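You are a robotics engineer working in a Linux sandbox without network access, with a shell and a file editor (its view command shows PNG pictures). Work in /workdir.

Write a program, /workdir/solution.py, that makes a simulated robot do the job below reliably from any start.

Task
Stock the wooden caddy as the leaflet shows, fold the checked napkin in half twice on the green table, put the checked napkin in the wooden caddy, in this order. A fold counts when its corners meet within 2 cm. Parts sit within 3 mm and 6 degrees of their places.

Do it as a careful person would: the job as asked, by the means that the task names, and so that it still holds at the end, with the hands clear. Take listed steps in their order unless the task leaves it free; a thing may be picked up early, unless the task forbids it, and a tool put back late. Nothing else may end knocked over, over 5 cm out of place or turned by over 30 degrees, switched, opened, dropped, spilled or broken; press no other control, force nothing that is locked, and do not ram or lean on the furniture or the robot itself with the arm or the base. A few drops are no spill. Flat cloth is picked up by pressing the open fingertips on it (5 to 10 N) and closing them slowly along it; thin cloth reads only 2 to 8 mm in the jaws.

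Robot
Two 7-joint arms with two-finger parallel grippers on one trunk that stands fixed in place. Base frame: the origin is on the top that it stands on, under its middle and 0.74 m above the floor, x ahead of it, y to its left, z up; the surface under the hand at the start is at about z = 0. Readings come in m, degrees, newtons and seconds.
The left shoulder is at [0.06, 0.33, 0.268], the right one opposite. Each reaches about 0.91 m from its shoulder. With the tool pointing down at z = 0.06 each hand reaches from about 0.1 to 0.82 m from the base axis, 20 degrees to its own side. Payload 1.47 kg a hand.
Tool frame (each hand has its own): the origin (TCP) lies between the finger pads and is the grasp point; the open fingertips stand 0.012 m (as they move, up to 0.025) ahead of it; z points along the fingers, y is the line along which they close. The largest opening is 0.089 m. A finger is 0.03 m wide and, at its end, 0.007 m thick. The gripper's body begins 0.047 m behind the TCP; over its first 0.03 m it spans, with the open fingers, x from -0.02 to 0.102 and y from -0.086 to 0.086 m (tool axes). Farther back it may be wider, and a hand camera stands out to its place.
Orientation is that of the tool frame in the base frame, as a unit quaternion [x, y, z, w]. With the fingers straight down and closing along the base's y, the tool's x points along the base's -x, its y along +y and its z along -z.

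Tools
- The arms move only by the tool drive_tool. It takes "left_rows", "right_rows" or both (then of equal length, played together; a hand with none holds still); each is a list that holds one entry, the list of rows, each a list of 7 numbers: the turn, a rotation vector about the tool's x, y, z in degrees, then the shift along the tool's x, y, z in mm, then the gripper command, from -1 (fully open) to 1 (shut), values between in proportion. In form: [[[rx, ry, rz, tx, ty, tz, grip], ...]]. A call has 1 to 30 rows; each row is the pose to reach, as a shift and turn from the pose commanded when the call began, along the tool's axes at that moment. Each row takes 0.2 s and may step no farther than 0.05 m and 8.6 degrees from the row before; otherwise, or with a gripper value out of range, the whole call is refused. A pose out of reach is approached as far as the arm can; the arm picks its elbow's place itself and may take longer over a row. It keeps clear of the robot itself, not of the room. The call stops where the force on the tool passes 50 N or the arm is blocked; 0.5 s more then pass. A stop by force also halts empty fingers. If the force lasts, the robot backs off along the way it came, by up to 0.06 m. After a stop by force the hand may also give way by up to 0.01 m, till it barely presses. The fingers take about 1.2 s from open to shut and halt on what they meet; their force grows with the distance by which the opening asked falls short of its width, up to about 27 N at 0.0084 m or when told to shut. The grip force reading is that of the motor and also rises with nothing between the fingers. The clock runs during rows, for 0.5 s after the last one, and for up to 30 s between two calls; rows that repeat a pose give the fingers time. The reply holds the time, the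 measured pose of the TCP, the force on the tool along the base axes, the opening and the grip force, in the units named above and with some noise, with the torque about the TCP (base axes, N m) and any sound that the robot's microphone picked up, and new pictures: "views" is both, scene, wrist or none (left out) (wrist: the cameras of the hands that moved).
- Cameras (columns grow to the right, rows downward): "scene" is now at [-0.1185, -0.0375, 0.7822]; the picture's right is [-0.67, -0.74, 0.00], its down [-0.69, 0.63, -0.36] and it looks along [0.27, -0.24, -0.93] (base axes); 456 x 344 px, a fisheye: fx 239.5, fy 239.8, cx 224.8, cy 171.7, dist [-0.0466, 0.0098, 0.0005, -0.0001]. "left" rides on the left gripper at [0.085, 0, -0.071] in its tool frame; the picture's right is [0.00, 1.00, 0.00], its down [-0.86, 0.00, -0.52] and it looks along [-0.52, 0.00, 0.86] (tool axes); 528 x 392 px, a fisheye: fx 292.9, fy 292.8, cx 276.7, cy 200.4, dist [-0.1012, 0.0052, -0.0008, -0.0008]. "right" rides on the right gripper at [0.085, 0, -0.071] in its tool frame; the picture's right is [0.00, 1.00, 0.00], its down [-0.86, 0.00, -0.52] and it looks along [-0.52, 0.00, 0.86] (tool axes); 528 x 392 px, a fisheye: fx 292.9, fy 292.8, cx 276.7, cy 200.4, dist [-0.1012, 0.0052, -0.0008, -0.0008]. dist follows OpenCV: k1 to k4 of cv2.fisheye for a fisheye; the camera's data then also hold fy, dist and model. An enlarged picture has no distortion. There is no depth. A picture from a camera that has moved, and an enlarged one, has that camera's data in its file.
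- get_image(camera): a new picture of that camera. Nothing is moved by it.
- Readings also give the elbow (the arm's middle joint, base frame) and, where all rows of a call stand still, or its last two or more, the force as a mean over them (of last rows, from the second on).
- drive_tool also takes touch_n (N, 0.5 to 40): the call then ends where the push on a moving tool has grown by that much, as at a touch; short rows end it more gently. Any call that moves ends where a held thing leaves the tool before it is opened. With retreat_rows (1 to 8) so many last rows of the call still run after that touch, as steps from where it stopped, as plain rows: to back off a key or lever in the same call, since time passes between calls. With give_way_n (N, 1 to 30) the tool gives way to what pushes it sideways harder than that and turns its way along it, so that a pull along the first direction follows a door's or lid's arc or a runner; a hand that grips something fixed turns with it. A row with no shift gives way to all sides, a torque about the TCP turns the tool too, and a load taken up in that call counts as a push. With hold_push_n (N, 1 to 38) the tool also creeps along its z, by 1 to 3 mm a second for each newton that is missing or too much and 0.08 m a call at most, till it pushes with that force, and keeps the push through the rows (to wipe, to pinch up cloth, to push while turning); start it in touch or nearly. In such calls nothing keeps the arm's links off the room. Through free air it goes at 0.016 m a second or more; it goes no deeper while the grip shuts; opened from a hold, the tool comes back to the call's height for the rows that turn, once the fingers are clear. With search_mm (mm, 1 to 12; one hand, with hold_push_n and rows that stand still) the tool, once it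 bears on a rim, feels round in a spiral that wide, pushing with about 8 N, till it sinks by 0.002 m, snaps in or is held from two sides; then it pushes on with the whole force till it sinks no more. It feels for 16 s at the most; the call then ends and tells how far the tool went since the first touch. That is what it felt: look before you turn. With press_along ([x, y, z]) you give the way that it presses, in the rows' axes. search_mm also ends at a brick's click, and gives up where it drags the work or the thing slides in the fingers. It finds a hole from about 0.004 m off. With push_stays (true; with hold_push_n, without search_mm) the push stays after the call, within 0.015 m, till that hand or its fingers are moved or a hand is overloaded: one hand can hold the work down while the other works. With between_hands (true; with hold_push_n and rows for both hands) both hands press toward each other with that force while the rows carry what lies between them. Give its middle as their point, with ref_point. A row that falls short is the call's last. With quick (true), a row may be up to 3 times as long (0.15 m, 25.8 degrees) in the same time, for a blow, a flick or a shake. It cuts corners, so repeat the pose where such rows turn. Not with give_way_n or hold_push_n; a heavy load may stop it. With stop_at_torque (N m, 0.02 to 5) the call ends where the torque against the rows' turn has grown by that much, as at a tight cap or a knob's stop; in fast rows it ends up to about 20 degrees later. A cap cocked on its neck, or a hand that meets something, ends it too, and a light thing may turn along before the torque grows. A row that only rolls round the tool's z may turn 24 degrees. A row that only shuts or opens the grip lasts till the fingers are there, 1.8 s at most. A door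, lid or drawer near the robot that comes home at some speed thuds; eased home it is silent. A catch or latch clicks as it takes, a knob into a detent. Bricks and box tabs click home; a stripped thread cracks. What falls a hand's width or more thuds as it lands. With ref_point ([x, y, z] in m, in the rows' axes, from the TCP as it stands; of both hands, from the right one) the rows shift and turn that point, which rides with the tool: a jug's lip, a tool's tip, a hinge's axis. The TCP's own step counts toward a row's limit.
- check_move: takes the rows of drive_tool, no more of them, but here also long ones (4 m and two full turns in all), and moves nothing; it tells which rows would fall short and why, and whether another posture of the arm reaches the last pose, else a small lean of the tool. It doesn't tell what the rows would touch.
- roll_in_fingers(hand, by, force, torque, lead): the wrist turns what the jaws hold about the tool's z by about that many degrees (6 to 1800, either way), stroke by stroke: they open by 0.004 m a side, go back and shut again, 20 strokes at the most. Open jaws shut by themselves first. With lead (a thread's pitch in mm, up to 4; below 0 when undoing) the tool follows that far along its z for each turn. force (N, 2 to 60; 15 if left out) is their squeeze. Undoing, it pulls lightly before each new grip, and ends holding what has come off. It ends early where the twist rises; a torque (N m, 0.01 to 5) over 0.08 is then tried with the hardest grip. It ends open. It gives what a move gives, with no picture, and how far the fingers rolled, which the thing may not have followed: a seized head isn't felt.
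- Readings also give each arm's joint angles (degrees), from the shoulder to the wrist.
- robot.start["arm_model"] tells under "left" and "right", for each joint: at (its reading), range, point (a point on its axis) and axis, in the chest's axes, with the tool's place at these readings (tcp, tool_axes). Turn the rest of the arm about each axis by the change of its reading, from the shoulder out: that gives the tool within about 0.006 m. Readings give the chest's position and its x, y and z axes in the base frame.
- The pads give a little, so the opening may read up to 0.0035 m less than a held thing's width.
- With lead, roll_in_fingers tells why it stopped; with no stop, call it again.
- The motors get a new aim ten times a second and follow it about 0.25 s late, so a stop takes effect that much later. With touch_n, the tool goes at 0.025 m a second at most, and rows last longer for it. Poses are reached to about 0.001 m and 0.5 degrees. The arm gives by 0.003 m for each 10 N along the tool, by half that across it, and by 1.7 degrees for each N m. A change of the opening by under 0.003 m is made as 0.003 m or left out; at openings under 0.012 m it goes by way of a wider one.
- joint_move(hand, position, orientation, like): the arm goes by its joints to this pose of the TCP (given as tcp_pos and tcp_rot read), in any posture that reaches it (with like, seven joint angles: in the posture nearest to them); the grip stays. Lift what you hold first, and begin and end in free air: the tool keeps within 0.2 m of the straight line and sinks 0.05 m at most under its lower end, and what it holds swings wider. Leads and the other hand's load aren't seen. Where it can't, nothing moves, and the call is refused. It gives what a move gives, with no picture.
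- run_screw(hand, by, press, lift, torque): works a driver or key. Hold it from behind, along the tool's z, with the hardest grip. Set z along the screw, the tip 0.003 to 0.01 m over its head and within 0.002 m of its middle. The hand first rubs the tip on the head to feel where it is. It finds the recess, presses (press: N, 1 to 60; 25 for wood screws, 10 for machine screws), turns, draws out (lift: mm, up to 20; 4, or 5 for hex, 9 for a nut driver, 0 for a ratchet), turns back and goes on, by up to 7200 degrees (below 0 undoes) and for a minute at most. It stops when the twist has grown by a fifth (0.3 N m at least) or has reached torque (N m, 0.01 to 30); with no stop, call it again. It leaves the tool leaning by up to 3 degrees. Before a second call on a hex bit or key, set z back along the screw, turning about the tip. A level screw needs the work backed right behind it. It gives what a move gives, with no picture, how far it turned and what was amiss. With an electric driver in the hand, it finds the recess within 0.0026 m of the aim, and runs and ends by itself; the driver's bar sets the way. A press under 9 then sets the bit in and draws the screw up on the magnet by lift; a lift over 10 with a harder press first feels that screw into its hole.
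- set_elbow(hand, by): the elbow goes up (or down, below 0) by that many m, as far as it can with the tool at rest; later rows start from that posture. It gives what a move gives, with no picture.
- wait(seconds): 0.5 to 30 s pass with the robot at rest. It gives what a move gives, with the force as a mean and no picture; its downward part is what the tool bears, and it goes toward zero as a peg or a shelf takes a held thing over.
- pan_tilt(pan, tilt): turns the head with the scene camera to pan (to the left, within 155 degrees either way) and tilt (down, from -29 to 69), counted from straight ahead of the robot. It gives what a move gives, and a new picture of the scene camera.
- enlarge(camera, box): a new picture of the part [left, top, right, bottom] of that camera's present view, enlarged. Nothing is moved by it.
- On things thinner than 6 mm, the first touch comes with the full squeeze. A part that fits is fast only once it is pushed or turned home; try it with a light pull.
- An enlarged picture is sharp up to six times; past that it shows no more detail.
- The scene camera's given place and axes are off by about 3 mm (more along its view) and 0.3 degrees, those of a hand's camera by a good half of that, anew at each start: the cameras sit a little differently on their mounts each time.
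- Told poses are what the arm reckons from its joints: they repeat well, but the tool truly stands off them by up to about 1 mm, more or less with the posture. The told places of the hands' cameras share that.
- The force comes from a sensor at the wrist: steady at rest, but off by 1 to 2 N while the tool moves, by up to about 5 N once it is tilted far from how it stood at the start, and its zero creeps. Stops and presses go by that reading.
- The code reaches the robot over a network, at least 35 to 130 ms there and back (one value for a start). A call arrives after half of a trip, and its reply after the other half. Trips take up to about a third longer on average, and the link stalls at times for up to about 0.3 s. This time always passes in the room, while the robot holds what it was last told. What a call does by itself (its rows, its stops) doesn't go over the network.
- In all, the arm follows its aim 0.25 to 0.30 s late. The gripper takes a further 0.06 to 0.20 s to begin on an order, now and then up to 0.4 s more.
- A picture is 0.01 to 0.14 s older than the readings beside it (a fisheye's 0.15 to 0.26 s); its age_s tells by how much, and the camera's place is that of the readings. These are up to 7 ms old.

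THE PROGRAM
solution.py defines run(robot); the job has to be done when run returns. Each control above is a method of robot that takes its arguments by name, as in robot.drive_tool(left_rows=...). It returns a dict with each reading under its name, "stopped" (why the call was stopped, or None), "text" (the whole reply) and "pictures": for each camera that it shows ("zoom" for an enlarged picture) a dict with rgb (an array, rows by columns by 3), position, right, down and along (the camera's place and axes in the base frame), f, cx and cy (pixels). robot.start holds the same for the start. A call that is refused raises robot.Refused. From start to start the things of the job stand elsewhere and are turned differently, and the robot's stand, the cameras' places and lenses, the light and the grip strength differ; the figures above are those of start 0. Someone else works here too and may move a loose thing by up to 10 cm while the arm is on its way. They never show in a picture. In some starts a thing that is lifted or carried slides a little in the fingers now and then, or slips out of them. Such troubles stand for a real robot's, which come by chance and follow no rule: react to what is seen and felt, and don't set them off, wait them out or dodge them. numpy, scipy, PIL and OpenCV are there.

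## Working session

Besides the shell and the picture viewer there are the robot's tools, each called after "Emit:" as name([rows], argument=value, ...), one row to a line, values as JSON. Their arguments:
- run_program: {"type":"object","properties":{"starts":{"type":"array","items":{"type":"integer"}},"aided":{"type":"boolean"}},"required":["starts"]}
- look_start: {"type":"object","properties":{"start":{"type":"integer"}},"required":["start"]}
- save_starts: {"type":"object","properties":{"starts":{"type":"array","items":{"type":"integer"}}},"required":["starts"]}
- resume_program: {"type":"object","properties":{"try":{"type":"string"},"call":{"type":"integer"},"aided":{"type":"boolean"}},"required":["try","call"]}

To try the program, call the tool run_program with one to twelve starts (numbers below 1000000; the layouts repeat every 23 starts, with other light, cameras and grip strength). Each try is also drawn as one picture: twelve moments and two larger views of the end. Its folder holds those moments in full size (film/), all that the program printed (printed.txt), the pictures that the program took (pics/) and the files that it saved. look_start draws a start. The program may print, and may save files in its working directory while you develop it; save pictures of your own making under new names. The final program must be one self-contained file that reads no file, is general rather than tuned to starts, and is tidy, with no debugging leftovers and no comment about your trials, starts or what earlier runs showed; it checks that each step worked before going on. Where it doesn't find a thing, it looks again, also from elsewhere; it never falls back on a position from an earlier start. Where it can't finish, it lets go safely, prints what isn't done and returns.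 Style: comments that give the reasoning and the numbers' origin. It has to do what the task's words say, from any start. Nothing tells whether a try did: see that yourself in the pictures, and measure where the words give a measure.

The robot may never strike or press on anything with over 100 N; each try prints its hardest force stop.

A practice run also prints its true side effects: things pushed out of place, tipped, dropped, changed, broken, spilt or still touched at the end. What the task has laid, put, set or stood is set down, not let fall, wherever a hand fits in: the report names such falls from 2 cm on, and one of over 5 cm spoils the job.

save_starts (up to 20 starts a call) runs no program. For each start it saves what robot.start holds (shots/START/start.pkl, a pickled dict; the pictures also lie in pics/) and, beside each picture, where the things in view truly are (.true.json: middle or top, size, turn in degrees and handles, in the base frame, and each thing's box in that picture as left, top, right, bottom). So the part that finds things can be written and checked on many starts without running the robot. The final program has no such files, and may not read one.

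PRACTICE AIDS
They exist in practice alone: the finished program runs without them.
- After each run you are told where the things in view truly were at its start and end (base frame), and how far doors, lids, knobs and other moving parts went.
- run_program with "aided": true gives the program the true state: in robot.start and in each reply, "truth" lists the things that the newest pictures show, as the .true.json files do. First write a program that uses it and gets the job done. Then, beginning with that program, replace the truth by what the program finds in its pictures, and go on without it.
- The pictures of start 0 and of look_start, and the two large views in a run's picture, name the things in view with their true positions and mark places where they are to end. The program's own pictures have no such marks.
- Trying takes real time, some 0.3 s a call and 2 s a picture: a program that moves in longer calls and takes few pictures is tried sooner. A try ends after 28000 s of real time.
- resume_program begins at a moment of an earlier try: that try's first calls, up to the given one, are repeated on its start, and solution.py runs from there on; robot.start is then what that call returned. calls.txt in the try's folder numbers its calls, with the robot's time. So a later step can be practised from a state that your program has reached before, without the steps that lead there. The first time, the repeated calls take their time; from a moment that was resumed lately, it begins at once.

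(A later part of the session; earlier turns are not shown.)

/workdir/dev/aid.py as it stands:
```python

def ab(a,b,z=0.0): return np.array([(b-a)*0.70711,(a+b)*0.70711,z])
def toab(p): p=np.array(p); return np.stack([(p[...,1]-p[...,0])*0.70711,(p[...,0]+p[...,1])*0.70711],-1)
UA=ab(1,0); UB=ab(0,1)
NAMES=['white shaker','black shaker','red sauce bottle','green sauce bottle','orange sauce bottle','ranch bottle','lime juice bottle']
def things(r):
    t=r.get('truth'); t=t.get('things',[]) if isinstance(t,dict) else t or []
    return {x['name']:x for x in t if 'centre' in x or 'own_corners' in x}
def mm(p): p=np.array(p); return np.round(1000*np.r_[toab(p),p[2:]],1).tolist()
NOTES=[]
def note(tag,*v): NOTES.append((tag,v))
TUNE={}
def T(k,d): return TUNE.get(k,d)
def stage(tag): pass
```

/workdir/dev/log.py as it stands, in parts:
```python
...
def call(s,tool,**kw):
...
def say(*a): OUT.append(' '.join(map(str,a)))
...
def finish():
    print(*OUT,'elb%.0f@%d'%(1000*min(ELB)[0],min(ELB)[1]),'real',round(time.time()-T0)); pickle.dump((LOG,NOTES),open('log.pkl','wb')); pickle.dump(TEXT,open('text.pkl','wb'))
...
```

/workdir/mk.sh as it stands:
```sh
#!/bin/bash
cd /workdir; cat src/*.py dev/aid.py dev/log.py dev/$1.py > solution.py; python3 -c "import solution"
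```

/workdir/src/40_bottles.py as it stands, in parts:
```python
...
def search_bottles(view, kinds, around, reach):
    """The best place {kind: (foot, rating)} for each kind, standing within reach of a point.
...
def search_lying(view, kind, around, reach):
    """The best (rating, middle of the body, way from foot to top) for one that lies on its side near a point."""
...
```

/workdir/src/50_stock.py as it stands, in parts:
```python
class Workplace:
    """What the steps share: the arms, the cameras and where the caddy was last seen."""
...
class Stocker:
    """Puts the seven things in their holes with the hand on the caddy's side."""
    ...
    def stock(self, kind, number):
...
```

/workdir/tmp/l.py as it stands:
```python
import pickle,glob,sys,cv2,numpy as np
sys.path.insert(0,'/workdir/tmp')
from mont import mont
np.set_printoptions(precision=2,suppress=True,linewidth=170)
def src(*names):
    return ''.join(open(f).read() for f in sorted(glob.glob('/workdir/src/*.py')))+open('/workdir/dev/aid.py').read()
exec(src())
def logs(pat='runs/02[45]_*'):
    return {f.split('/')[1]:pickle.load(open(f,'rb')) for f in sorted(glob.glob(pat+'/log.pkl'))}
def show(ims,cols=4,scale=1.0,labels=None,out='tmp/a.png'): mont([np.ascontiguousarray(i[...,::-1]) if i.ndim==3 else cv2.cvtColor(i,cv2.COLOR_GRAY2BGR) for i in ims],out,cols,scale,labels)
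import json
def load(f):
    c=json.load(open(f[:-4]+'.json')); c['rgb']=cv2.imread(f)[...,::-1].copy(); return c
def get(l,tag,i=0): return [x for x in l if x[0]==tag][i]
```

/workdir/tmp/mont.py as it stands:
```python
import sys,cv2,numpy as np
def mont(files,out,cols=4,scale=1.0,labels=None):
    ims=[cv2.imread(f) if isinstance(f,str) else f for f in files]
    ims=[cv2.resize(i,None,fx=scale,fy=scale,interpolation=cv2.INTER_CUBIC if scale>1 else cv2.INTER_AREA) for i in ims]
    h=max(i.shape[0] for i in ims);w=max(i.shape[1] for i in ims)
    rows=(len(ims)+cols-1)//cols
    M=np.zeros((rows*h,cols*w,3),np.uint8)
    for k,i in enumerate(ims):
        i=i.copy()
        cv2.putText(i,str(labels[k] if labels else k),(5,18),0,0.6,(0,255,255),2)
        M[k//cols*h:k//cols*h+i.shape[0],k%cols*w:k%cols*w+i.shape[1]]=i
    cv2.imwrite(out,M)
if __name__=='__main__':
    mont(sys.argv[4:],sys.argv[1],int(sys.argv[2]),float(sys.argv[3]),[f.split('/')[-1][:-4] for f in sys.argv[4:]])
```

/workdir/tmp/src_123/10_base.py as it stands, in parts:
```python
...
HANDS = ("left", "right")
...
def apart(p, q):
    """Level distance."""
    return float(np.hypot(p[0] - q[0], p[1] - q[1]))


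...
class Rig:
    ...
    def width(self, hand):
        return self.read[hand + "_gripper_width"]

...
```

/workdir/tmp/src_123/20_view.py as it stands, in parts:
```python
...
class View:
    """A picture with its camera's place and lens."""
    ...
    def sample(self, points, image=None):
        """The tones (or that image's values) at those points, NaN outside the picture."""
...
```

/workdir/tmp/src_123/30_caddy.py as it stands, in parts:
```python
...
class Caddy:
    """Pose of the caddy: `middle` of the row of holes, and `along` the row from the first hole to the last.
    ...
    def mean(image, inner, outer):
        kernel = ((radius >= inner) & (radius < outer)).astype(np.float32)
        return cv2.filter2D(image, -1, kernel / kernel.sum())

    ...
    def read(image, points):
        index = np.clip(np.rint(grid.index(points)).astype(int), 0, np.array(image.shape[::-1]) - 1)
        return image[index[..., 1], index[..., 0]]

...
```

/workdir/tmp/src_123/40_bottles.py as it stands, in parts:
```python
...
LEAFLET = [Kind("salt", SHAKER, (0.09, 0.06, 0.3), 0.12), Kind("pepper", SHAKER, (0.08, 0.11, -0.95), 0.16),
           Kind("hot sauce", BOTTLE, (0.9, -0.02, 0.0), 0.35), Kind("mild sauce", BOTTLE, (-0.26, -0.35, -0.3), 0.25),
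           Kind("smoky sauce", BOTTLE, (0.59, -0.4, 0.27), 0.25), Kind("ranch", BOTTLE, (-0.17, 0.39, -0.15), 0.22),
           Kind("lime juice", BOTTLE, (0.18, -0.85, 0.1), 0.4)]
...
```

```bash
cd /workdir && cat src/20_view.py src/30_caddy.py; ls runs | tail -30; cat tmp/ly.py tmp/mount.py; cat dev/e29.py dev/e28.py | head -80
```

```text
# ---------------------------------------------------------------------------
# Pictures
# ---------------------------------------------------------------------------
class View:
    """A picture with its camera's place and lens."""

    def __init__(self, picture):
        self.lens = picture
        self.eye = np.array(picture["position"], float)
        self.axes = np.array([picture[key] for key in ("right", "down", "along")], float)
        # Tone = (log red/green, log blue/green, log brightness). Light and colour cast only
        # add to it, so tones are told as differences from the green table's.
        self.rgb = cv2.GaussianBlur(np.asarray(picture["rgb"], np.float32), (0, 0), 0.7)
        log = np.log(self.rgb + 4)
        self.tone = np.dstack([log[..., 0] - log[..., 1], log[..., 2] - log[..., 1], log.max(2)])
        # The table is the greenest of the dull surfaces and fills over a tenth of any picture.
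        tones = cv2.resize(self.tone, None, fx=1 / 6, fy=1 / 6, interpolation=cv2.INTER_AREA).reshape(-1, 3)
        dull = tones[(np.abs(tones[:, :2]).max(1) < 0.3) & (tones[:, 2] > np.log(25))]
        if len(dull):
            self.tone -= np.median(dull[np.argsort(dull[:, 0] + 0.3 * dull[:, 1])[:len(tones) // 8]], 0)

    def pixels(self, points, mount=None):
        """Where points show; mount is a trial error of the camera (shift, turn) in its own axes."""
        seen = (np.asarray(points) - self.eye) @ self.axes.T
        if mount is not None:
            seen = Rot.from_rotvec(mount[3:]).inv().apply(seen - mount[:3])
        x, y, z = np.moveaxis(seen, -1, 0)
        lens = self.lens
        if lens.get("model") == "fisheye":
            radius = np.hypot(x, y) + 1e-9
            angle = np.arctan2(radius, z)
            scale = angle * np.polyval([*lens["dist"][::-1], 1], angle ** 2) / radius
        else:
            scale = 1 / np.maximum(z, 1e-6)
        return np.stack([lens["cx"] + lens["f"] * x * scale, lens["cy"] + lens.get("fy", lens["f"]) * y * scale], -1)

    def remount(self, mount):
        self.eye = self.eye + mount[:3] @ self.axes
        self.axes = Rot.from_rotvec(mount[3:]).inv().as_matrix() @ self.axes
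        return self

    def sample(self, points, image=None):
        """The tones (or that image's values) at those points, NaN outside the picture."""
        image = self.tone if image is None else image
        uv = self.pixels(points).astype(np.float32)
        flat = uv.reshape(-1, 2)
        padded = np.pad(flat, ((0, -len(flat) % 1024), (0, 0))).reshape(-1, 1024, 2)   # remap wants a short side
        values = cv2.remap(image, padded, None, cv2.INTER_LINEAR, borderValue=(np.nan,) * 4)
        return values.reshape(-1, *image.shape[2:])[:len(flat)].reshape(*uv.shape[:-1], *image.shape[2:])


class Grid:
    """Square cells on a level plane; columns run along `axis`, rows to its left."""

    def __init__(self, middle, half, cell, axis=(1.0, 0.0, 0.0)):
        self.cell, self.u = cell, np.array(axis, float)
        self.v = left_of(self.u)
        columns, rows = (np.broadcast_to(half, 2) / cell).astype(int)
        self.origin = np.asarray(middle) - cell * (columns * self.u + rows * self.v)
        self.points = self.point(np.stack(np.meshgrid(np.arange(2 * columns + 1), np.arange(2 * rows + 1)), -1))

    def point(self, index):
        """Base-frame point of (column, row)."""
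        return self.origin + self.cell * np.asarray(index) @ np.array([self.u, self.v])

    def index(self, point):
        return (np.asarray(point) - self.origin) @ np.array([self.u, self.v]).T / self.cell


def across(view, points, tangents):
    """Unit normals of an outline as the camera sees it: square to the line of sight and the outline."""
    return unit(np.cross(tangents, points - view.eye))


def edge_profiles(view, points, normals, reach, contrast):
    """How strong an edge lies at each offset along the normals; `contrast` rates a step in tone.

    The step is taken over 3 pixels, about the blur of these cameras."""
    half = 1.5 * np.linalg.norm(points.mean(0) - view.eye) / view.lens["f"]
    offsets = np.arange(-reach, reach + 1e-9, half / 4)
    line = points[:, None] + offsets[:, None] * normals[:, None]
    inner, outer = (view.sample(line + side * half * normals[:, None]) for side in (-1, 1))
    return offsets, np.nan_to_num(contrast(outer - inner))


def best_shift(outlines, shifts):
    """Of the trial shifts, the one that lays the outlines (profiles, normals) on the most edges; and its score."""
    scores = np.mean([np.mean([np.interp(shifts @ normal, offsets, row, 0, 0) for normal, row in zip(normals, rows)], 0)
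                      for (offsets, rows), normals in outlines], 0)
    return shifts[np.argmax(scores)], scores.max()


def lattice(*steps):
    """All sums of one vector from each of the lists."""
    total = np.zeros((1, 3))
    for vectors in steps:
        total = (total[:, None] + np.asarray(vectors)).reshape(-1, 3)
    return total


def span(axis, reach, count):
    return np.linspace(-reach, reach, count)[:, None] * np.asarray(axis, float)


def level_shifts(reach, count):
    return lattice(span([1, 0, 0], reach, count), span([0, 1, 0], reach, count))


# ---------------------------------------------------------------------------
# The caddy: a row of seven holes in a block, and a tray beside it (measured on the thing)
# ---------------------------------------------------------------------------
HOLES, PITCH, HOLE_RADIUS = 7, 0.040, 0.016
BLOCK_TOP, HOLE_FLOOR = 0.030, 0.008
TRAY_FROM_ROW = 0.161                       # middle of the tray's floor from the row of holes
TRAY_SIZE, TRAY_FLOOR, WALL = (0.270, 0.232), 0.006, 0.01
WOOD = np.array([0.36, -0.29])              # its colour, as a tone


class Caddy:
    """Pose of the caddy: `middle` of the row of holes, and `along` the row from the first hole to the last.

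    Seen from the tray, the first hole is on the left; so the tray lies to the right of `along`."""

    def __init__(self, middle, along):
        self.middle, self.along = at(middle, BLOCK_TOP), unit(at(along))
        self.front = -left_of(self.along)
        self.tray = at(self.middle + TRAY_FROM_ROW * self.front, TRAY_FLOOR)

    def hole(self, number):
        return self.middle + (number - (HOLES - 1) / 2) * PITCH * self.along

    def fitted(self, centres):
        """The pose that fits the measured holes {number: centre}; fewer than three leave its turn as it is."""
        numbers, points = np.array(list(centres)), np.array(list(centres.values()))
        along = self.along if len(centres) < 3 else unit((numbers - numbers.mean()) @ points)
        return Caddy(points.mean(0) - (numbers.mean() - (HOLES - 1) / 2) * PITCH * along, along)


def woodness(tones):
    return np.exp(-np.sum((tones[..., :2] - WOOD) ** 2, -1) / 0.22 ** 2)


def search_caddy(view, grid, first=0, roughly=None):
    """Looks over the grid for the row of holes that are still empty, from number `first` on.

    A hole is a dark disc ringed by wood. `roughly` is the row's direction to within 60 degrees."""
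    tones = view.sample(grid.points)
    wood = np.nan_to_num(woodness(tones)).astype(np.float32)
    light = np.nan_to_num(tones[..., 2], nan=-1)
    count = int(0.022 / grid.cell)
    radius = grid.cell * np.hypot(*np.mgrid[-count:count + 1, -count:count + 1])

    def mean(image, inner, outer):
        kernel = ((radius >= inner) & (radius < outer)).astype(np.float32)
        return cv2.filter2D(image, -1, kernel / kernel.sum())

    dark = np.clip((mean(light, 0.017, 0.022) - mean(light, 0, 0.014)) * mean(wood, 0.017, 0.022), 0, 0.5)
    dark = dark + 1e-3 * cv2.GaussianBlur(dark, (0, 0), 3)          # no ties on the clipped tops
    peaks = np.argwhere((dark == cv2.dilate(dark, np.ones((9, 9)))) & (dark > 0.12))[:, ::-1]

    def read(image, points):
        index = np.clip(np.rint(grid.index(points)).astype(int), 0, np.array(image.shape[::-1]) - 1)
        return image[index[..., 1], index[..., 0]]

    def woody(caddy):
        return read(wood, caddy.tray + lattice(span(caddy.along, 0.12, 9), span(caddy.front, 0.1, 7))).mean()

    best, found = 0.1, None
    turns = range(0, 360) if roughly is None else heading(roughly) + np.array(sorted(range(-60, 61), key=abs))
    for peak in grid.point(peaks):
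        for along in map(way, turns):
            caddy = Caddy(peak + ((HOLES - 1) / 2 - first) * PITCH * along, along)
            darkness = read(dark, caddy.hole(np.arange(first, HOLES)[:, None]))
            # The weakest hole counts most: a row taken one hole off has one on bare wood.
            score = min(darkness.min() * 2, darkness.mean())
            # The row looks the same from either end; the tray's side is the one with more wood.
            if score > best and woody(caddy) > max(0.3, woody(Caddy(caddy.middle, -along))):
                best, found = score, caddy
    return found


def measure_holes(view, caddy, first=0):
    """Centres {number: point} of the empty holes that show clearly within half a pitch of where they should be."""
    radial = np.array([way(angle) for angle in np.arange(0, 360, 7.5)])

    def snap(centres, reach):
        outlines = []
        for centre in centres:
            rim = centre + HOLE_RADIUS * radial
            normals = across(view, rim, -left_of(radial))
            outlines.append((edge_profiles(view, rim, normals, 1.5 * reach, lambda step: np.tanh(step[..., 2] / 0.6)),
                             normals))
        return best_shift(outlines, level_shifts(reach, 39))

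    # Only steep views count: a slanting one turns an error in height into a level one.
    steep = [n for n in range(first, HOLES) if unit(view.eye - caddy.hole(n))[2] > 0.75]
    common = snap([caddy.hole(n) for n in steep], 0.019)[0] if steep else 0
    centres = {}
    for number in steep:
        centre = caddy.hole(number) + common
        shift, strength = snap([centre], 0.003)
        if strength > 0.35 and not np.isnan(view.sample(centre + shift + 1.2 * HOLE_RADIUS * radial)).any():
            centres[number] = centre + shift
    return centres


def fit_mount(sightings, caddy):
    """The hand camera's error on its mount, from the holes seen with the hand facing opposite ways.

    sightings: (view, centres). The error turns with the hand and the caddy doesn't, which parts them."""
    def misfit(guess):
        mount, trial = guess[:6], Caddy(caddy.middle + [*guess[6:8], 0], way(heading(caddy.along) + guess[8]))
        pixels = [view.pixels([trial.hole(n) for n in centres], mount) - view.pixels(list(centres.values()))
                  for view, centres in sightings]
        # Weights: 0.3 px for a hole; the data sheet's 2 mm and 0.2 degrees for the mount.
        return np.r_[np.concatenate(pixels).ravel() / 0.3, mount[:3] / 0.002, mount[3:] / np.radians(0.2)]

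    return least_squares(misfit, np.zeros(9), x_scale=[0.001] * 8 + [0.1]).x[:6]
123_start168
123_start169
123_start170
123_start171
123_start172
123_start173
123_start174
123_start175
124_start165
125_start165
126_start165
127_start165
128_start165
129_start165
130_start165
131_start165
132_start165
133_start165
134_start176
134_start177
134_start178
134_start179
134_start180
134_start181
134_start182
134_start183
134_start184
134_start185
134_start186
134_start187
exec(open('tmp/l.py').read())
import time
L,N=pickle.load(open('runs/134_start178/log.pkl','rb'))
for i,(c,p,t,h) in enumerate(L):
    if i<26: continue
    v=View(p); t0=time.time(); sp=at(h['right'][0])
    r,m,a=search_lying(v,LEAFLET[5],sp,0.2); f=search_bottles(v,[LEAFLET[5]],sp,0.2)[LEAFLET[5]]
    print(i,mm(h['right'][0]),'%.2f'%r,mm(m)[:2],None if a is None else round(heading(a)),'stand %.2f'%f[1],mm(f[0])[:2],mm(t['ranch bottle']['centre']) if 'ranch bottle' in t else None,'%.1fs'%(time.time()-t0))
    if i>40: break
# mount.py run: the right camera's mount as that run measured it
exec(open('tmp/l.py').read())
fs=sorted(glob.glob(f'runs/{sys.argv[1]}/pics/*_right.png')); c=Caddy(ab(-0.5196,0.038),UA); S=[]
for f in fs[:4]:
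    v=View(load(f))
    if abs(v.eye[2]-0.291)<0.01 and len(S)<2: S.append((v,measure_holes(v,c)))
print(np.round(fit_mount(S,c),5).tolist())

def run(robot):
    try:
        w=Workplace(robot); rig=w.rig; rig.call('get_image',camera='scene'); rig.call('get_image',camera='right'); LOG.clear(); TUNE.update(PARAM)
        rig.opening['right']=0; rig.opening['left']=rig.width('left')
        w.caddy=Caddy(ab(-0.5196,0.038),UA)
        f=Folder.__new__(Folder); ClothHands.__init__(f,w); f.near,f.far='right','left'; f.out=UB; f.side=UA; f.lead=-UA
        look=f.look_at_tray; n=[0]
        def lk():
            n[0]+=1
            return look() if n[0]>1 else None
        f.look_at_tray=lk
        def take(around):
            facing=rig.facing('right'); lead=left_of(facing)*np.sign(left_of(facing)@f.lead); say('W',rig.width('right'))
            f.grips={'right':(-2/3*PARAM['aside']*facing,down(facing))}; return lead,PARAM['bite']
        f.take_packet=take
        f.stow(None)
    except Trouble as e: say('TROUBLE',e)
    except Exception: say(traceback.format_exc()[-600:])
    finish()

def run(robot):
    try:
        w=Workplace(robot); rig=w.rig; rig.call('get_image',camera='scene'); rig.call('get_image',camera='right'); LOG.clear(); TUNE.update(PARAM)
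        for h in HANDS: rig.opening[h]=rig.width(h)
        w.caddy=Caddy(ab(-0.5196,0.038),UA); w.mount['right']=np.array(PARAM['mount'])
        f=Folder.__new__(Folder); ClothHands.__init__(f,w); f.near,f.far='right','left'; f.out=UB; f.side=UA; f.lead=-UA
        f.stow(at(own().mean(0))-0.08*UA+0.08*UB)
    except Trouble as e: say('TROUBLE',e)
    except Exception: say(traceback.format_exc()[-600:])
    finish()
```

```bash
cd /workdir && sed -n 105,140p runs/134_start178/calls.txt | cut -c1-160; python3 tmp/mount.py 134_start178; cat runs/134_start178/printed.txt | cut -c1-600; cat tmp/x.py; python3 tmp/x.py 134_start178 112 128 | cut -c1-260
```

```text
105 152.8 s drive_tool
106 154.4 s drive_tool
107 155.3 s drive_tool
108 157.7 s drive_tool
109 157.8 s get_image
110 159.0 s drive_tool
111 159.8 s drive_tool
112 163.7 s drive_tool
113 164.9 s drive_tool
114 166.2 s drive_tool
115 167.6 s drive_tool
116 167.7 s get_image
117 170.4 s drive_tool
118 170.5 s get_image
119 171.9 s drive_tool
120 172.0 s get_image
121 173.2 s drive_tool
122 176.9 s drive_tool
123 178.3 s drive_tool
124 179.8 s drive_tool
125 181.4 s drive_tool
126 182.2 s drive_tool
127 183.7 s drive_tool
128 183.8 s get_image
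129 185.2 s drive_tool
130 185.3 s get_image
131 187.0 s drive_tool
132 188.4 s drive_tool
133 188.5 s get_image
134 189.7 s drive_tool
135 191.6 s drive_tool
136 191.6 s get_image
137 192.9 s drive_tool
138 194.5 s drive_tool
139 194.6 s get_image
140 195.9 s drive_tool
[-0.00031, -0.00032, -0.00221, -0.00066, -0.00029, -7e-05]
I have to stop: I can't find the ranch standing anywhere. Not done: stocking the ranch, stocking the lime juice, folding the napkin, putting the napkin in the caddy.
STOP stopped in row 4 (right hand): the held thing left the tool; the comma short@80 search STOP stopped in row 4 (right hand): the held thing left the tool; the comma elb-264@108 real 390
import pickle,sys,os
r=sys.argv[1] if sys.argv[1]!='-' else sorted(os.listdir('runs'))[-1]
T=pickle.load(open(f'runs/{r}/text.pkl','rb')); a,b=(int(sys.argv[2]),int(sys.argv[3])) if len(sys.argv)>2 else (0,0)
for i,(tool,kw,n,text,H) in enumerate(T):
    L=[l for l in text.split('\n') if not l.startswith(('left_','right_','chest','head','clock','left joints allow','right joints allow','picture','truth','done','scene','zoom','left:','right:'))]
    if a<=i+1<=b or (a==b==0 and any(k in text for k in('short','blocked','limit','thud','reach'))):
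        kw.pop('views',0); print(i+1,tool,str(kw)[:50],n,' '.join(f"{h[0]}{[round(x) for x in p]}w{w*1000:.1f}" for h,(p,j,w) in H.items()),' / '.join(L)[:330] if tool=='drive_tool' else '')
112 drive_tool {'touch_n': 5} [2] l[-42, 467, 380]w88.8 r[-480, 38, 64]w29.5 stopped in row 2 (right hand): the force on the tool changed by as much as was asked; the commanded pose now lies on the row's line, as far along as the tool got
113 drive_tool {} [1] l[-42, 467, 380]w88.8 r[-480, 38, 63]w48.0 
114 drive_tool {} [3] l[-42, 467, 380]w88.8 r[-479, 38, 160]w48.0 
115 drive_tool {} [4] l[-42, 467, 380]w88.8 r[-530, 42, 204]w48.0 
116 get_image {'camera': 'right'} [] l[-42, 467, 380]w88.8 r[-530, 42, 204]w48.0 
117 drive_tool {} [10] l[-42, 467, 380]w88.8 r[-778, 226, 160]w54.7 
118 get_image {'camera': 'right'} [] l[-42, 467, 380]w88.8 r[-778, 226, 160]w54.7 
119 drive_tool {} [4] l[-42, 467, 380]w88.8 r[-718, 221, 160]w54.7 
120 get_image {'camera': 'right'} [] l[-42, 467, 380]w88.8 r[-718, 221, 160]w54.7 
121 drive_tool {} [1] l[-42, 467, 380]w88.8 r[-717, 219, 140]w54.7 
122 drive_tool {'touch_n': 6} [2] l[-42, 467, 380]w88.8 r[-718, 219, 64]w54.7 
123 drive_tool {} [1] l[-42, 467, 380]w88.8 r[-718, 219, 64]w30.0 
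124 drive_tool {} [4] l[-42, 467, 380]w88.8 r[-717, 219, 204]w0.0 stopped in row 4 (right hand): the held thing left the tool; the commanded pose is now the measured one
125 drive_tool {} [1] l[-42, 467, 380]w88.8 r[-717, 219, 204]w47.6 
126 drive_tool {} [1] l[-42, 467, 380]w88.8 r[-717, 219, 204]w47.6 
127 drive_tool {} [4] l[-42, 467, 380]w88.8 r[-777, 224, 160]w54.7 
128 get_image {'camera': 'right'} [] l[-42, 467, 380]w88.8 r[-777, 224, 160]w54.7 
```

```bash
cd /workdir && cat > dev/e31.py <<'EOF'

def run(robot):
    try:
        w=Workplace(robot); rig=w.rig; rig.call('wait',seconds=0.5)
        for h in HANDS: rig.opening[h]=rig.width(h)
        w.caddy=Caddy(ab(-0.5196,0.038),UA); w.mount['right']=np.array([-0.00031, -0.00032, -0.00221, -0.00066, -0.00029, -7e-05])
        s=Stocker(w); s.standing={LEAFLET[5]:ab(-0.717,0.219,0.008),LEAFLET[6]:ab(-0.773,0.103,0.008)}
        for n in (5,6): s.stock(LEAFLET[n],n); say('IN',n,len(TEXT))
    except Trouble as e: say('TROUBLE',e)
    except Exception: say(traceback.format_exc()[-600:])
    finish()
EOF
./mk.sh e31
```

```text
(no output)
```

Emit:
resume_program(try="134_start178", call=126, aided=true)

```text
start 178: the program ran to its end; ended at 330 s after 121 calls; force stops 0; side effects: none; picture: runs/135_start178/film.png
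truly, at the start (base frame, m): white shaker middle [0.717, -0.297, 0.048], turned 135.0 degrees; black shaker middle [0.674, -0.419, 0.048], turned 135.0 degrees; red sauce bottle middle [0.552, -0.462, 0.055], turned 135.0 degrees; green sauce bottle middle [0.729, -0.364, 0.055], turned 135.0 degrees; orange sauce bottle middle [0.607, -0.407, 0.055], turned 135.0 degrees; ranch bottle middle [0.662, -0.352, 0.055], turned 135.0 degrees; lime juice bottle middle [0.619, -0.474, 0.055], turned 135.0 degrees; checked napkin middle [0.194, 0.027, 0.014], its own corners [[0.247, 0.031, 0.001], [0.231, -0.055, 0.004], [0.12, -0.092, 0.001], [0.168, 0.155, 0.001]], 35% lying open; green table top [0.214, -0.26, 0.0], turned 135.0 degrees; wooden caddy top [0.508, -0.227, 0.006], turned 135.0 degrees; table caddy leaflet middle [0.272, -0.558, 0.133], turned 147.0 degrees; wooden caddy middle [0.486, -0.249, 0.015], turned 135.0 degrees; bottle board middle [0.654, -0.399, 0.004], turned 135.0 degrees
truly, at the end (base frame, m): white shaker middle [0.479, -0.425, 0.048], turned 115.0 degrees; black shaker middle [0.45, -0.397, 0.048], turned 131.0 degrees; red sauce bottle middle [0.422, -0.369, 0.055], turned 135.0 degrees; green sauce bottle middle [0.395, -0.341, 0.055], turned 135.0 degrees; orange sauce bottle middle [0.366, -0.312, 0.055], turned 134.0 degrees; ranch bottle middle [0.426, -0.224, 0.053], turned 148.0 degrees; lime juice bottle middle [0.619, -0.474, 0.055], turned 135.0 degrees; checked napkin middle [0.194, 0.027, 0.014], its own corners [[0.247, 0.031, 0.001], [0.231, -0.055, 0.004], [0.12, -0.092, 0.001], [0.168, 0.155, 0.001]], 35% lying open; green table top [0.214, -0.26, 0.0], turned 135.0 degrees; wooden caddy top [0.508, -0.227,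 0.006], turned 135.0 degrees; wooden caddy middle [0.486, -0.249, 0.015], turned 135.0 degrees; bottle board middle [0.654, -0.399, 0.004], turned 135.0 degrees; table caddy leaflet middle [0.272, -0.558, 0.133], turned 147.0 degrees; soup bowl middle [0.368, 0.679, 0.194], turned -135.0 degrees

 L ranch 0.58 -713,188 -136 true -714,175,23 y133.0 t90 
 L ranch 0.58 -713,190 -136 true -714,175,23 y133.0 t90 
 L ranch 0.75 -458,249 -134 true -459,234,21 y135.0 t90 
 L ranch 0.08 -456,134 160 true -460,143,53 y148.0 t0 lies 0.01 lies 0.01 lies 0.09 
 L ranch 0.08 -458,134 174 true -460,143,53 y148.0 t0 lies 0.01 lies 0.10 
 L ranch 0.08 -458,136 170 true -460,143,53 y148.0 t0 lies 0.10 
 L ranch 0.09 -482,147 -40 true -460,143,53 y148.0 t0 
 L ranch 0.08 -453,148 128 true -460,143,53 y148.0 t0 
 L ranch 0.08 -481,147 -38 true -460,143,53 y148.0 t0 
 L ranch 0.08 -482,148 -34 true -460,143,53 y148.0 t0 TROUBLE I can't find the ranch standing anywhere elb-264@103 real 326
```

```bash
cd /workdir && cat tmp/l.py tmp/p.py; python3 tmp/p.py 135_start178 4 0.6 0 11; python3 tmp/x.py 135_start178 1 45 | cut -c1-200
```

```text
import pickle,glob,sys,cv2,numpy as np
sys.path.insert(0,'/workdir/tmp')
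from mont import mont
np.set_printoptions(precision=2,suppress=True,linewidth=170)
def src(*names):
    return ''.join(open(f).read() for f in sorted(glob.glob('/workdir/src/*.py')))+open('/workdir/dev/aid.py').read()
exec(src())
def logs(pat='runs/02[45]_*'):
    return {f.split('/')[1]:pickle.load(open(f,'rb')) for f in sorted(glob.glob(pat+'/log.pkl'))}
def show(ims,cols=4,scale=1.0,labels=None,out='tmp/a.png'): mont([np.ascontiguousarray(i[...,::-1]) if i.ndim==3 else cv2.cvtColor(i,cv2.COLOR_GRAY2BGR) for i in ims],out,cols,scale,labels)
import json
def load(f):
    c=json.load(open(f[:-4]+'.json')); c['rgb']=cv2.imread(f)[...,::-1].copy(); return c
def get(l,tag,i=0): return [x for x in l if x[0]==tag][i]
# p.py run cols scale first last : the run's own pictures with numbers in that range
exec(open('tmp/l.py').read())
import os
r=sys.argv[1]; a,b=int(sys.argv[4]),int(sys.argv[5])
fs=[f for f in sorted(glob.glob(f'runs/{r}/pics/*.png')) if a<=int(os.path.basename(f)[:3])<=b]
ims=[cv2.resize(np.clip(cv2.imread(f)[...,::-1]*1.3,0,255).astype(np.uint8),(528,392)) for f in fs]
show(ims,int(sys.argv[2]),float(sys.argv[3]),[os.path.basename(f)[:-4] for f in fs])
1 wait {'seconds': 0.5} [] l[-42, 467, 380]w88.8 r[-717, 219, 204]w47.6 
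2 drive_tool {} [4] l[-42, 467, 380]w88.8 r[-777, 224, 160]w54.7 
3 get_image {'camera': 'right'} [] l[-42, 467, 380]w88.8 r[-777, 224, 160]w54.7 
4 drive_tool {} [4] l[-42, 466, 380]w88.8 r[-716, 219, 160]w54.7 
5 get_image {'camera': 'right'} [] l[-42, 466, 380]w88.8 r[-716, 219, 160]w54.7 
6 joint_move {'hand': 'right', 'position': [0.66185496, -0.3521 [] l[-42, 467, 380]w88.8 r[-716, 219, 205]w54.7 
7 drive_tool {} [4] l[-42, 467, 380]w88.8 r[-767, 224, 204]w54.7 
8 get_image {'camera': 'right'} [] l[-42, 467, 380]w88.8 r[-767, 224, 204]w54.7 
9 joint_move {'hand': 'right', 'position': [0.6374820786440678, [] l[-42, 466, 380]w88.8 r[-713, 188, 205]w54.7 
10 drive_tool {} [4] l[-42, 467, 380]w88.8 r[-763, 193, 205]w54.7 
11 get_image {'camera': 'right'} [] l[-42, 467, 380]w88.8 r[-763, 193, 205]w54.7 
12 joint_move {'hand': 'right', 'position': [0.6385159769491525, [] l[-42, 467, 380]w88.8 r[-713, 190, 206]w54.7 
13 drive_tool {} [4] l[-42, 466, 380]w88.8 r[-715, 190, 90]w47.6 
14 drive_tool {'touch_n': 4} [2] l[-42, 467, 380]w88.8 r[-713, 188, 31]w47.6 stopped in row 2 (right hand): the force on the tool changed by as much as was asked; the commanded pose now lies on the ro
15 drive_tool {} [1] l[-42, 467, 380]w88.8 r[-714, 189, 35]w47.6 
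16 drive_tool {} [1] l[-42, 467, 380]w88.8 r[-714, 189, 36]w29.3 
17 drive_tool {} [5] l[-42, 467, 380]w88.8 r[-713, 189, 204]w29.3 
18 joint_move {'hand': 'right', 'position': [0.5010576599591687, [] l[-42, 467, 380]w88.8 r[-459, 249, 205]w29.3 
19 drive_tool {} [4] l[-42, 466, 380]w88.8 r[-460, 250, 110]w29.3 
20 drive_tool {'touch_n': 4} [3] l[-42, 467, 380]w88.8 r[-459, 248, 34]w29.3 stopped in row 3 (right hand): the force on the tool changed by as much as was asked; the commanded pose now lies on the ro
21 drive_tool {} [1] l[-42, 467, 380]w88.8 r[-459, 248, 33]w47.6 
22 drive_tool {} [4] l[-42, 467, 380]w88.8 r[-459, 248, 160]w47.2 
23 joint_move {'hand': 'right', 'position': [0.5010576599591687, [] l[-42, 467, 380]w88.8 r[-459, 250, 205]w47.2 
24 drive_tool {} [4] l[-42, 467, 380]w88.8 r[-510, 253, 204]w47.6 
25 get_image {'camera': 'right'} [] l[-42, 467, 380]w88.8 r[-510, 253, 204]w47.6 
26 joint_move {'hand': 'right', 'position': [0.4847412775039861, [] l[-42, 467, 380]w88.8 r[-459, 227, 205]w47.6 
27 drive_tool {} [9] l[-42, 467, 380]w88.8 r[-459, 227, 91]w47.6 
28 drive_tool {'touch_n': 4} [2] l[-42, 467, 380]w88.8 r[-458, 226, 33]w47.6 stopped in row 2 (right hand): the force on the tool changed by as much as was asked; the commanded pose now lies on the ro
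29 drive_tool {} [1] l[-42, 467, 380]w88.8 r[-458, 226, 37]w47.6 
30 drive_tool {} [1] l[-42, 467, 380]w88.8 r[-458, 226, 38]w29.5 
31 drive_tool {} [5] l[-42, 467, 380]w88.8 r[-457, 226, 205]w29.5 
32 drive_tool {} [15] l[-42, 467, 380]w88.8 r[-460, 160, 110]w29.5 
33 drive_tool {'touch_n': 4} [3] l[-42, 467, 380]w88.8 r[-460, 159, 61]w29.5 stopped in row 2 (right hand): the force on the tool changed by as much as was asked; the commanded pose now lies on the ro
34 drive_tool {} [1] l[-42, 467, 380]w88.8 r[-460, 159, 61]w47.6 
35 drive_tool {} [3] l[-42, 467, 380]w88.8 r[-459, 159, 160]w47.6 
36 drive_tool {} [6] l[-42, 467, 380]w88.8 r[-460, 160, 205]w47.6 
37 drive_tool {} [15] l[-42, 467, 380]w88.8 r[-519, 152, 160]w54.7 
38 get_image {'camera': 'right'} [] l[-42, 467, 380]w88.8 r[-519, 152, 160]w54.7 
39 drive_tool {} [4] l[-42, 467, 380]w88.8 r[-460, 146, 160]w54.7 
40 get_image {'camera': 'right'} [] l[-42, 467, 380]w88.8 r[-460, 146, 160]w54.7 
41 joint_move {'hand': 'right', 'position': [0.4283874908364125, [] l[-42, 467, 380]w88.8 r[-460, 146, 206]w54.7 
42 drive_tool {} [4] l[-42, 467, 380]w88.8 r[-509, 150, 204]w54.7 
43 get_image {'camera': 'right'} [] l[-42, 467, 380]w88.8 r[-509, 150, 204]w54.7 
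44 drive_tool {} [2] l[-42, 467, 380]w88.8 r[-509, 150, 280]w54.7 
45 drive_tool {} [5] l[-42, 467, 380]w88.8 r[-619, 159, 281]w54.7 Traceback (most recent call last):
  File "/workdir/tmp/p.py", line 7, in <module>
    show(ims,int(sys.argv[2]),float(sys.argv[3]),[os.path.basename(f)[:-4] for f in fs])
    ~~~~^^^^^^^^^^^^^^^^^^^^^^^^^^^^^^^^^^^^^^^^^^^^^^^^^^^^^^^^^^^^^^^^^^^^^^^^^^^^^^^^
  File "<string>", line 10, in show
  File "/workdir/tmp/mont.py", line 5, in mont
    h=max(i.shape[0] for i in ims);w=max(i.shape[1] for i in ims)
ValueError: max() iterable argument is empty
```

View /workdir/tmp/a.png

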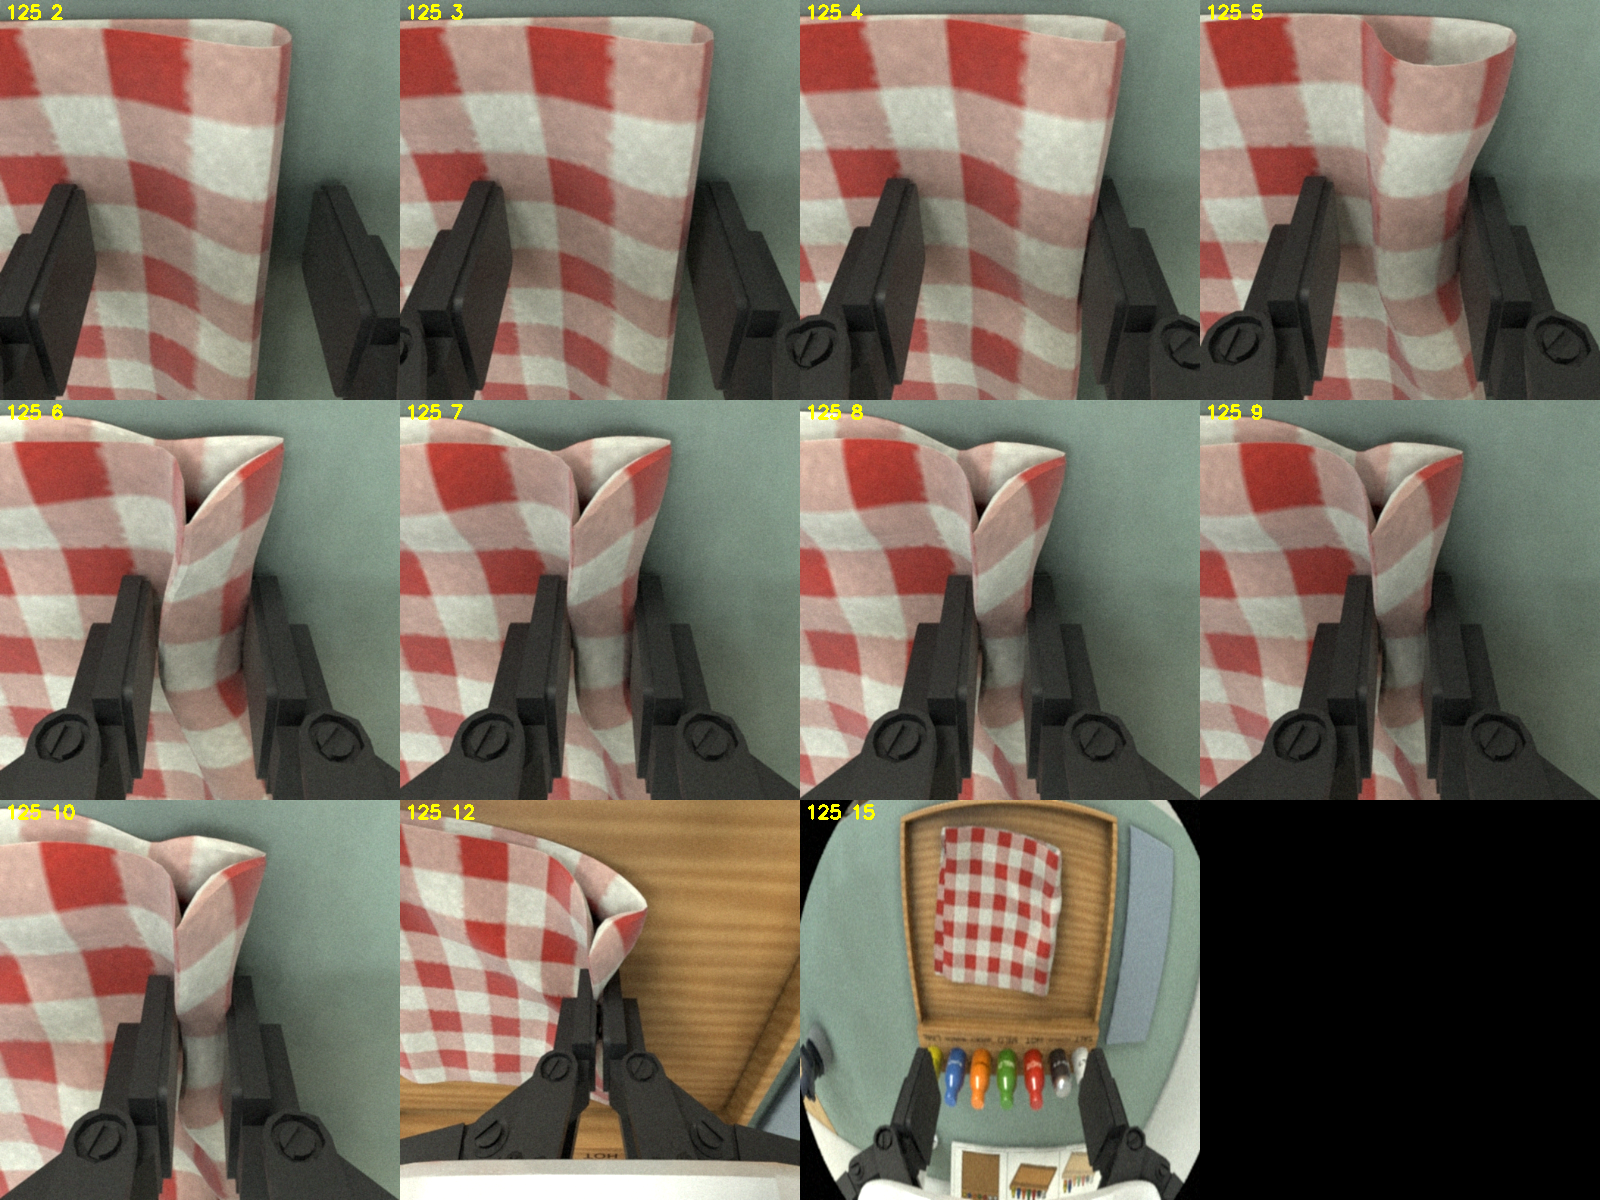

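```bash
cd /workdir && ls runs/135_start178/pics | head -30 | tr '\n' ' '; cat > tmp/a1.py <<'EOF'
exec(open('tmp/l.py').read())
L,N=pickle.load(open('runs/135_start178/log.pkl','rb'))
show([p['rgb'] for c,p,t,h in L[:12]],4,0.75)
for i,(c,p,t,h) in enumerate(L[:12]):
    v=View(p); C=np.array(t['ranch bottle']['centre']) if 'ranch bottle' in t else None
    f=search_bottles(v,[LEAFLET[5]],C,0.04)[LEAFLET[5]]
    print(i,mm(h['right'][0]),'%.2f'%f[1],mm(f[0]),mm(C),v.sample(C+[0,0,0.0]),v.sample(ab(-0.7,0.03)), v.sample(ab(-0.52,0.2,0.006)))
EOF
python3 tmp/a1.py
```

```text
157_right.json 157_right.png 159_right.json 159_right.png 162_right.json 162_right.png 165_right.json 165_right.png 182_right.json 182_right.png 197_right.json 197_right.png 199_right.json 199_right.png 202_right.json 202_right.png 205_right.json 205_right.png 209_right.json 209_right.png 212_right.json 212_right.png 215_right.json 215_right.png 217_right.json 217_right.png 219_right.json 219_right.png 223_right.json 223_right.png 0 [-776.7, 224.3, 160.5] 0.40 [-714.4, 209.0, 8.0] [-714.2, 175.4, 23.0] [-0.11  0.3   0.43] [ 0.    0.06 -0.02] [nan nan nan]
1 [-716.4, 218.9, 160.1] 0.13 [-715.0, 159.3, 8.0] [-714.2, 175.4, 23.0] [-0.02  0.19  0.51] [-0.01  0.04 -0.  ] [nan nan nan]
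2 [-767.3, 223.8, 204.0] 0.35 [-713.2, 206.4, 8.0] [-714.2, 175.4, 23.0] [-0.08  0.26  0.45] [-0.02  0.05 -0.05] [nan nan nan]
3 [-763.0, 192.8, 205.0] 0.31 [-713.2, 183.8, 8.0] [-714.2, 175.4, 23.0] [0.   0.18 0.58] [ 0.    0.03 -0.03] [nan nan nan]
4 [-510.3, 253.0, 204.1] 0.31 [-459.0, 227.4, 8.0] [-458.9, 234.1, 21.0] [-0.02  0.18  0.46] [ 0.02  0.01 -0.49] [ 0.36 -0.34  0.22]
5 [-519.0, 152.2, 159.5] 0.32 [-465.5, 147.0, 8.0] [-459.6, 142.8, 53.0] [-0.36  0.52  0.09] [ 0.15 -0.09 -0.38] [ 0.35 -0.32  0.27]
6 [-459.8, 145.8, 160.0] 0.20 [-467.6, 143.4, 8.0] [-459.6, 142.8, 53.0] [-0.36  0.52 -0.02] [ 0.06  0.03 -2.07] [ 0.36 -0.35  0.19]
7 [-509.1, 150.2, 204.3] 0.26 [-465.0, 144.0, 8.0] [-459.6, 142.8, 53.0] [-0.26  0.48  0.14] [ 0.13 -0.02 -0.09] [ 0.34 -0.33  0.29]
8 [-619.3, 159.2, 280.8] 0.00 [-493.3, 153.5, 8.0] [-459.6, 142.8, 53.0] [nan nan nan] [-0.01  0.01 -0.13] [ 0.33 -0.28  0.46]
9 [-619.5, 279.4, 280.1] 0.00 [-492.7, 158.0, 8.0] [-459.6, 142.8, 53.0] [nan nan nan] [-0.01  0.04 -0.1 ] [ 0.34 -0.31  0.36]
10 [-469.7, 158.7, 279.9] 0.22 [-470.7, 143.3, 8.0] [-459.6, 142.8, 53.0] [-0.22  0.45  0.03] [0.12 0.   0.12] [ 0.37 -0.33  0.22]
11 [-469.9, 279.4, 280.4] 0.42 [-459.3, 143.8, 8.0] [-459.6, 142.8, 53.0] [-0.32  0.49  0.15] [-0.01  0.02 -0.45] [ 0.37 -0.37  0.12]
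```

View /workdir/tmp/a.png

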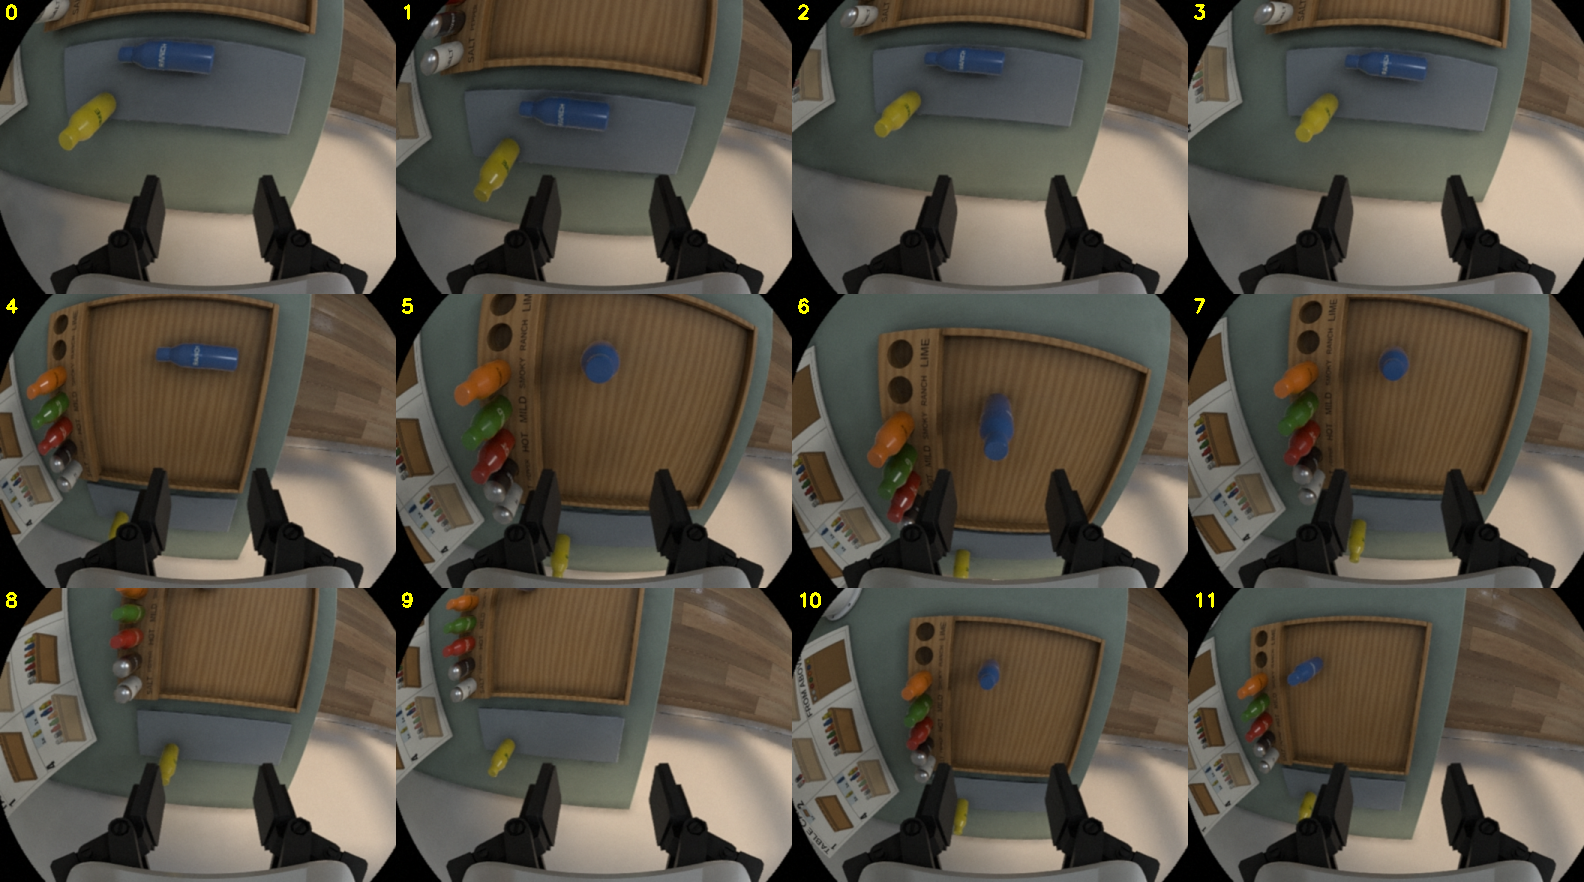

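```bash
cd /workdir && cat > tmp/a2.py <<'EOF'
exec(open('tmp/l.py').read())
from multiprocessing import Pool
import time
START=[ab(*x,0.008) for x in [(-.717,.297),(-.773,.180),(-.717,.064),(-.773,.258),(-.717,.141),(-.717,.219),(-.773,.103)]]
def one(f):
    L,N=pickle.load(open(f,'rb')); out=[]
    for i,(c,p,t,h) in enumerate(L[:50]):
        if c!='right' or abs(h['right'][0][2]-0.16)>0.003: continue
        k=int(np.argmin([apart(h['right'][0],s) for s in START]))
        if apart(h['right'][0],START[k])>0.008: continue
        v=View(p); v0=View(L[i-1][1])
        r=search_bottles(v,[LEAFLET[k]],START[k],0.04)[LEAFLET[k]][1]
        r0=search_bottles(v0,[LEAFLET[k]],START[k],0.04)[LEAFLET[k]][1]
        t0=time.time(); ly=search_lying(v0,LEAFLET[k],START[k],0.1)[0]; dt=time.time()-t0
        # absent: kinds that are gone already, searched here
        gone=[search_bottles(v,[LEAFLET[j]],START[k],0.04)[LEAFLET[j]][1] if j<k else np.nan for j in range(7)]
        other=[search_bottles(v,[LEAFLET[j]],START[k],0.04)[LEAFLET[j]][1] if j>k else np.nan for j in range(7)]
        out.append((k,r,r0,ly,dt,gone,other,f))
    return out
fs=sorted(glob.glob('runs/123_*/log.pkl')+glob.glob('runs/134_*/log.pkl'))
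with Pool(8) as P: R=sum(P.map(one,fs),[])
for k in range(7):
    A=np.array([x[1:5] for x in R if x[0]==k]); G=np.array([x[5][k] for x in R]+[x[6][k] for x in R])
    print(LEAFLET[k].name,len(A),'rating',np.percentile(A[:,0],[0,10,50]),'above',np.percentile(A[:,1],[0,10,50]),'lying',np.percentile(A[:,2],[50,90,100]),'dt %.1f'%A[:,3].mean(),'absent',np.nanpercentile(G,[50,95,100]))
EOF
nproc; time python3 tmp/a2.py
```

```text
2
salt 12 rating [0.44 0.47 0.53] above [0.42 0.45 0.49] lying [0.3  0.35 0.43] dt 4.3 absent [0.11 0.23 0.26]
pepper 13 rating [0.3  0.33 0.37] above [0.19 0.2  0.25] lying [0.23 0.27 0.3 ] dt 3.4 absent [0.06 0.15 0.17]
hot sauce 12 rating [0.4  0.55 0.67] above [0.34 0.37 0.46] lying [0.19 0.21 0.21] dt 0.3 absent [0.   0.04 0.04]
mild sauce 12 rating [0.36 0.42 0.48] above [0.21 0.25 0.29] lying [0.08 0.09 0.1 ] dt 0.2 absent [0.   0.01 0.02]
smoky sauce 12 rating [0.33 0.43 0.54] above [0.15 0.15 0.23] lying [0.13 0.16 0.19] dt 0.5 absent [0.   0.01 0.02]
ranch 13 rating [0.1  0.52 0.66] above [0.36 0.4  0.5 ] lying [0.17 0.19 0.55] dt 0.9 absent [0.01 0.03 0.03]
lime juice 11 rating [0.54 0.62 0.66] above [0.42 0.43 0.5 ] lying [0.14 0.15 0.16] dt 0.2 absent [0.   0.05 0.05]
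real	0m30.730s
user	0m56.597s
sys	0m3.190s
```

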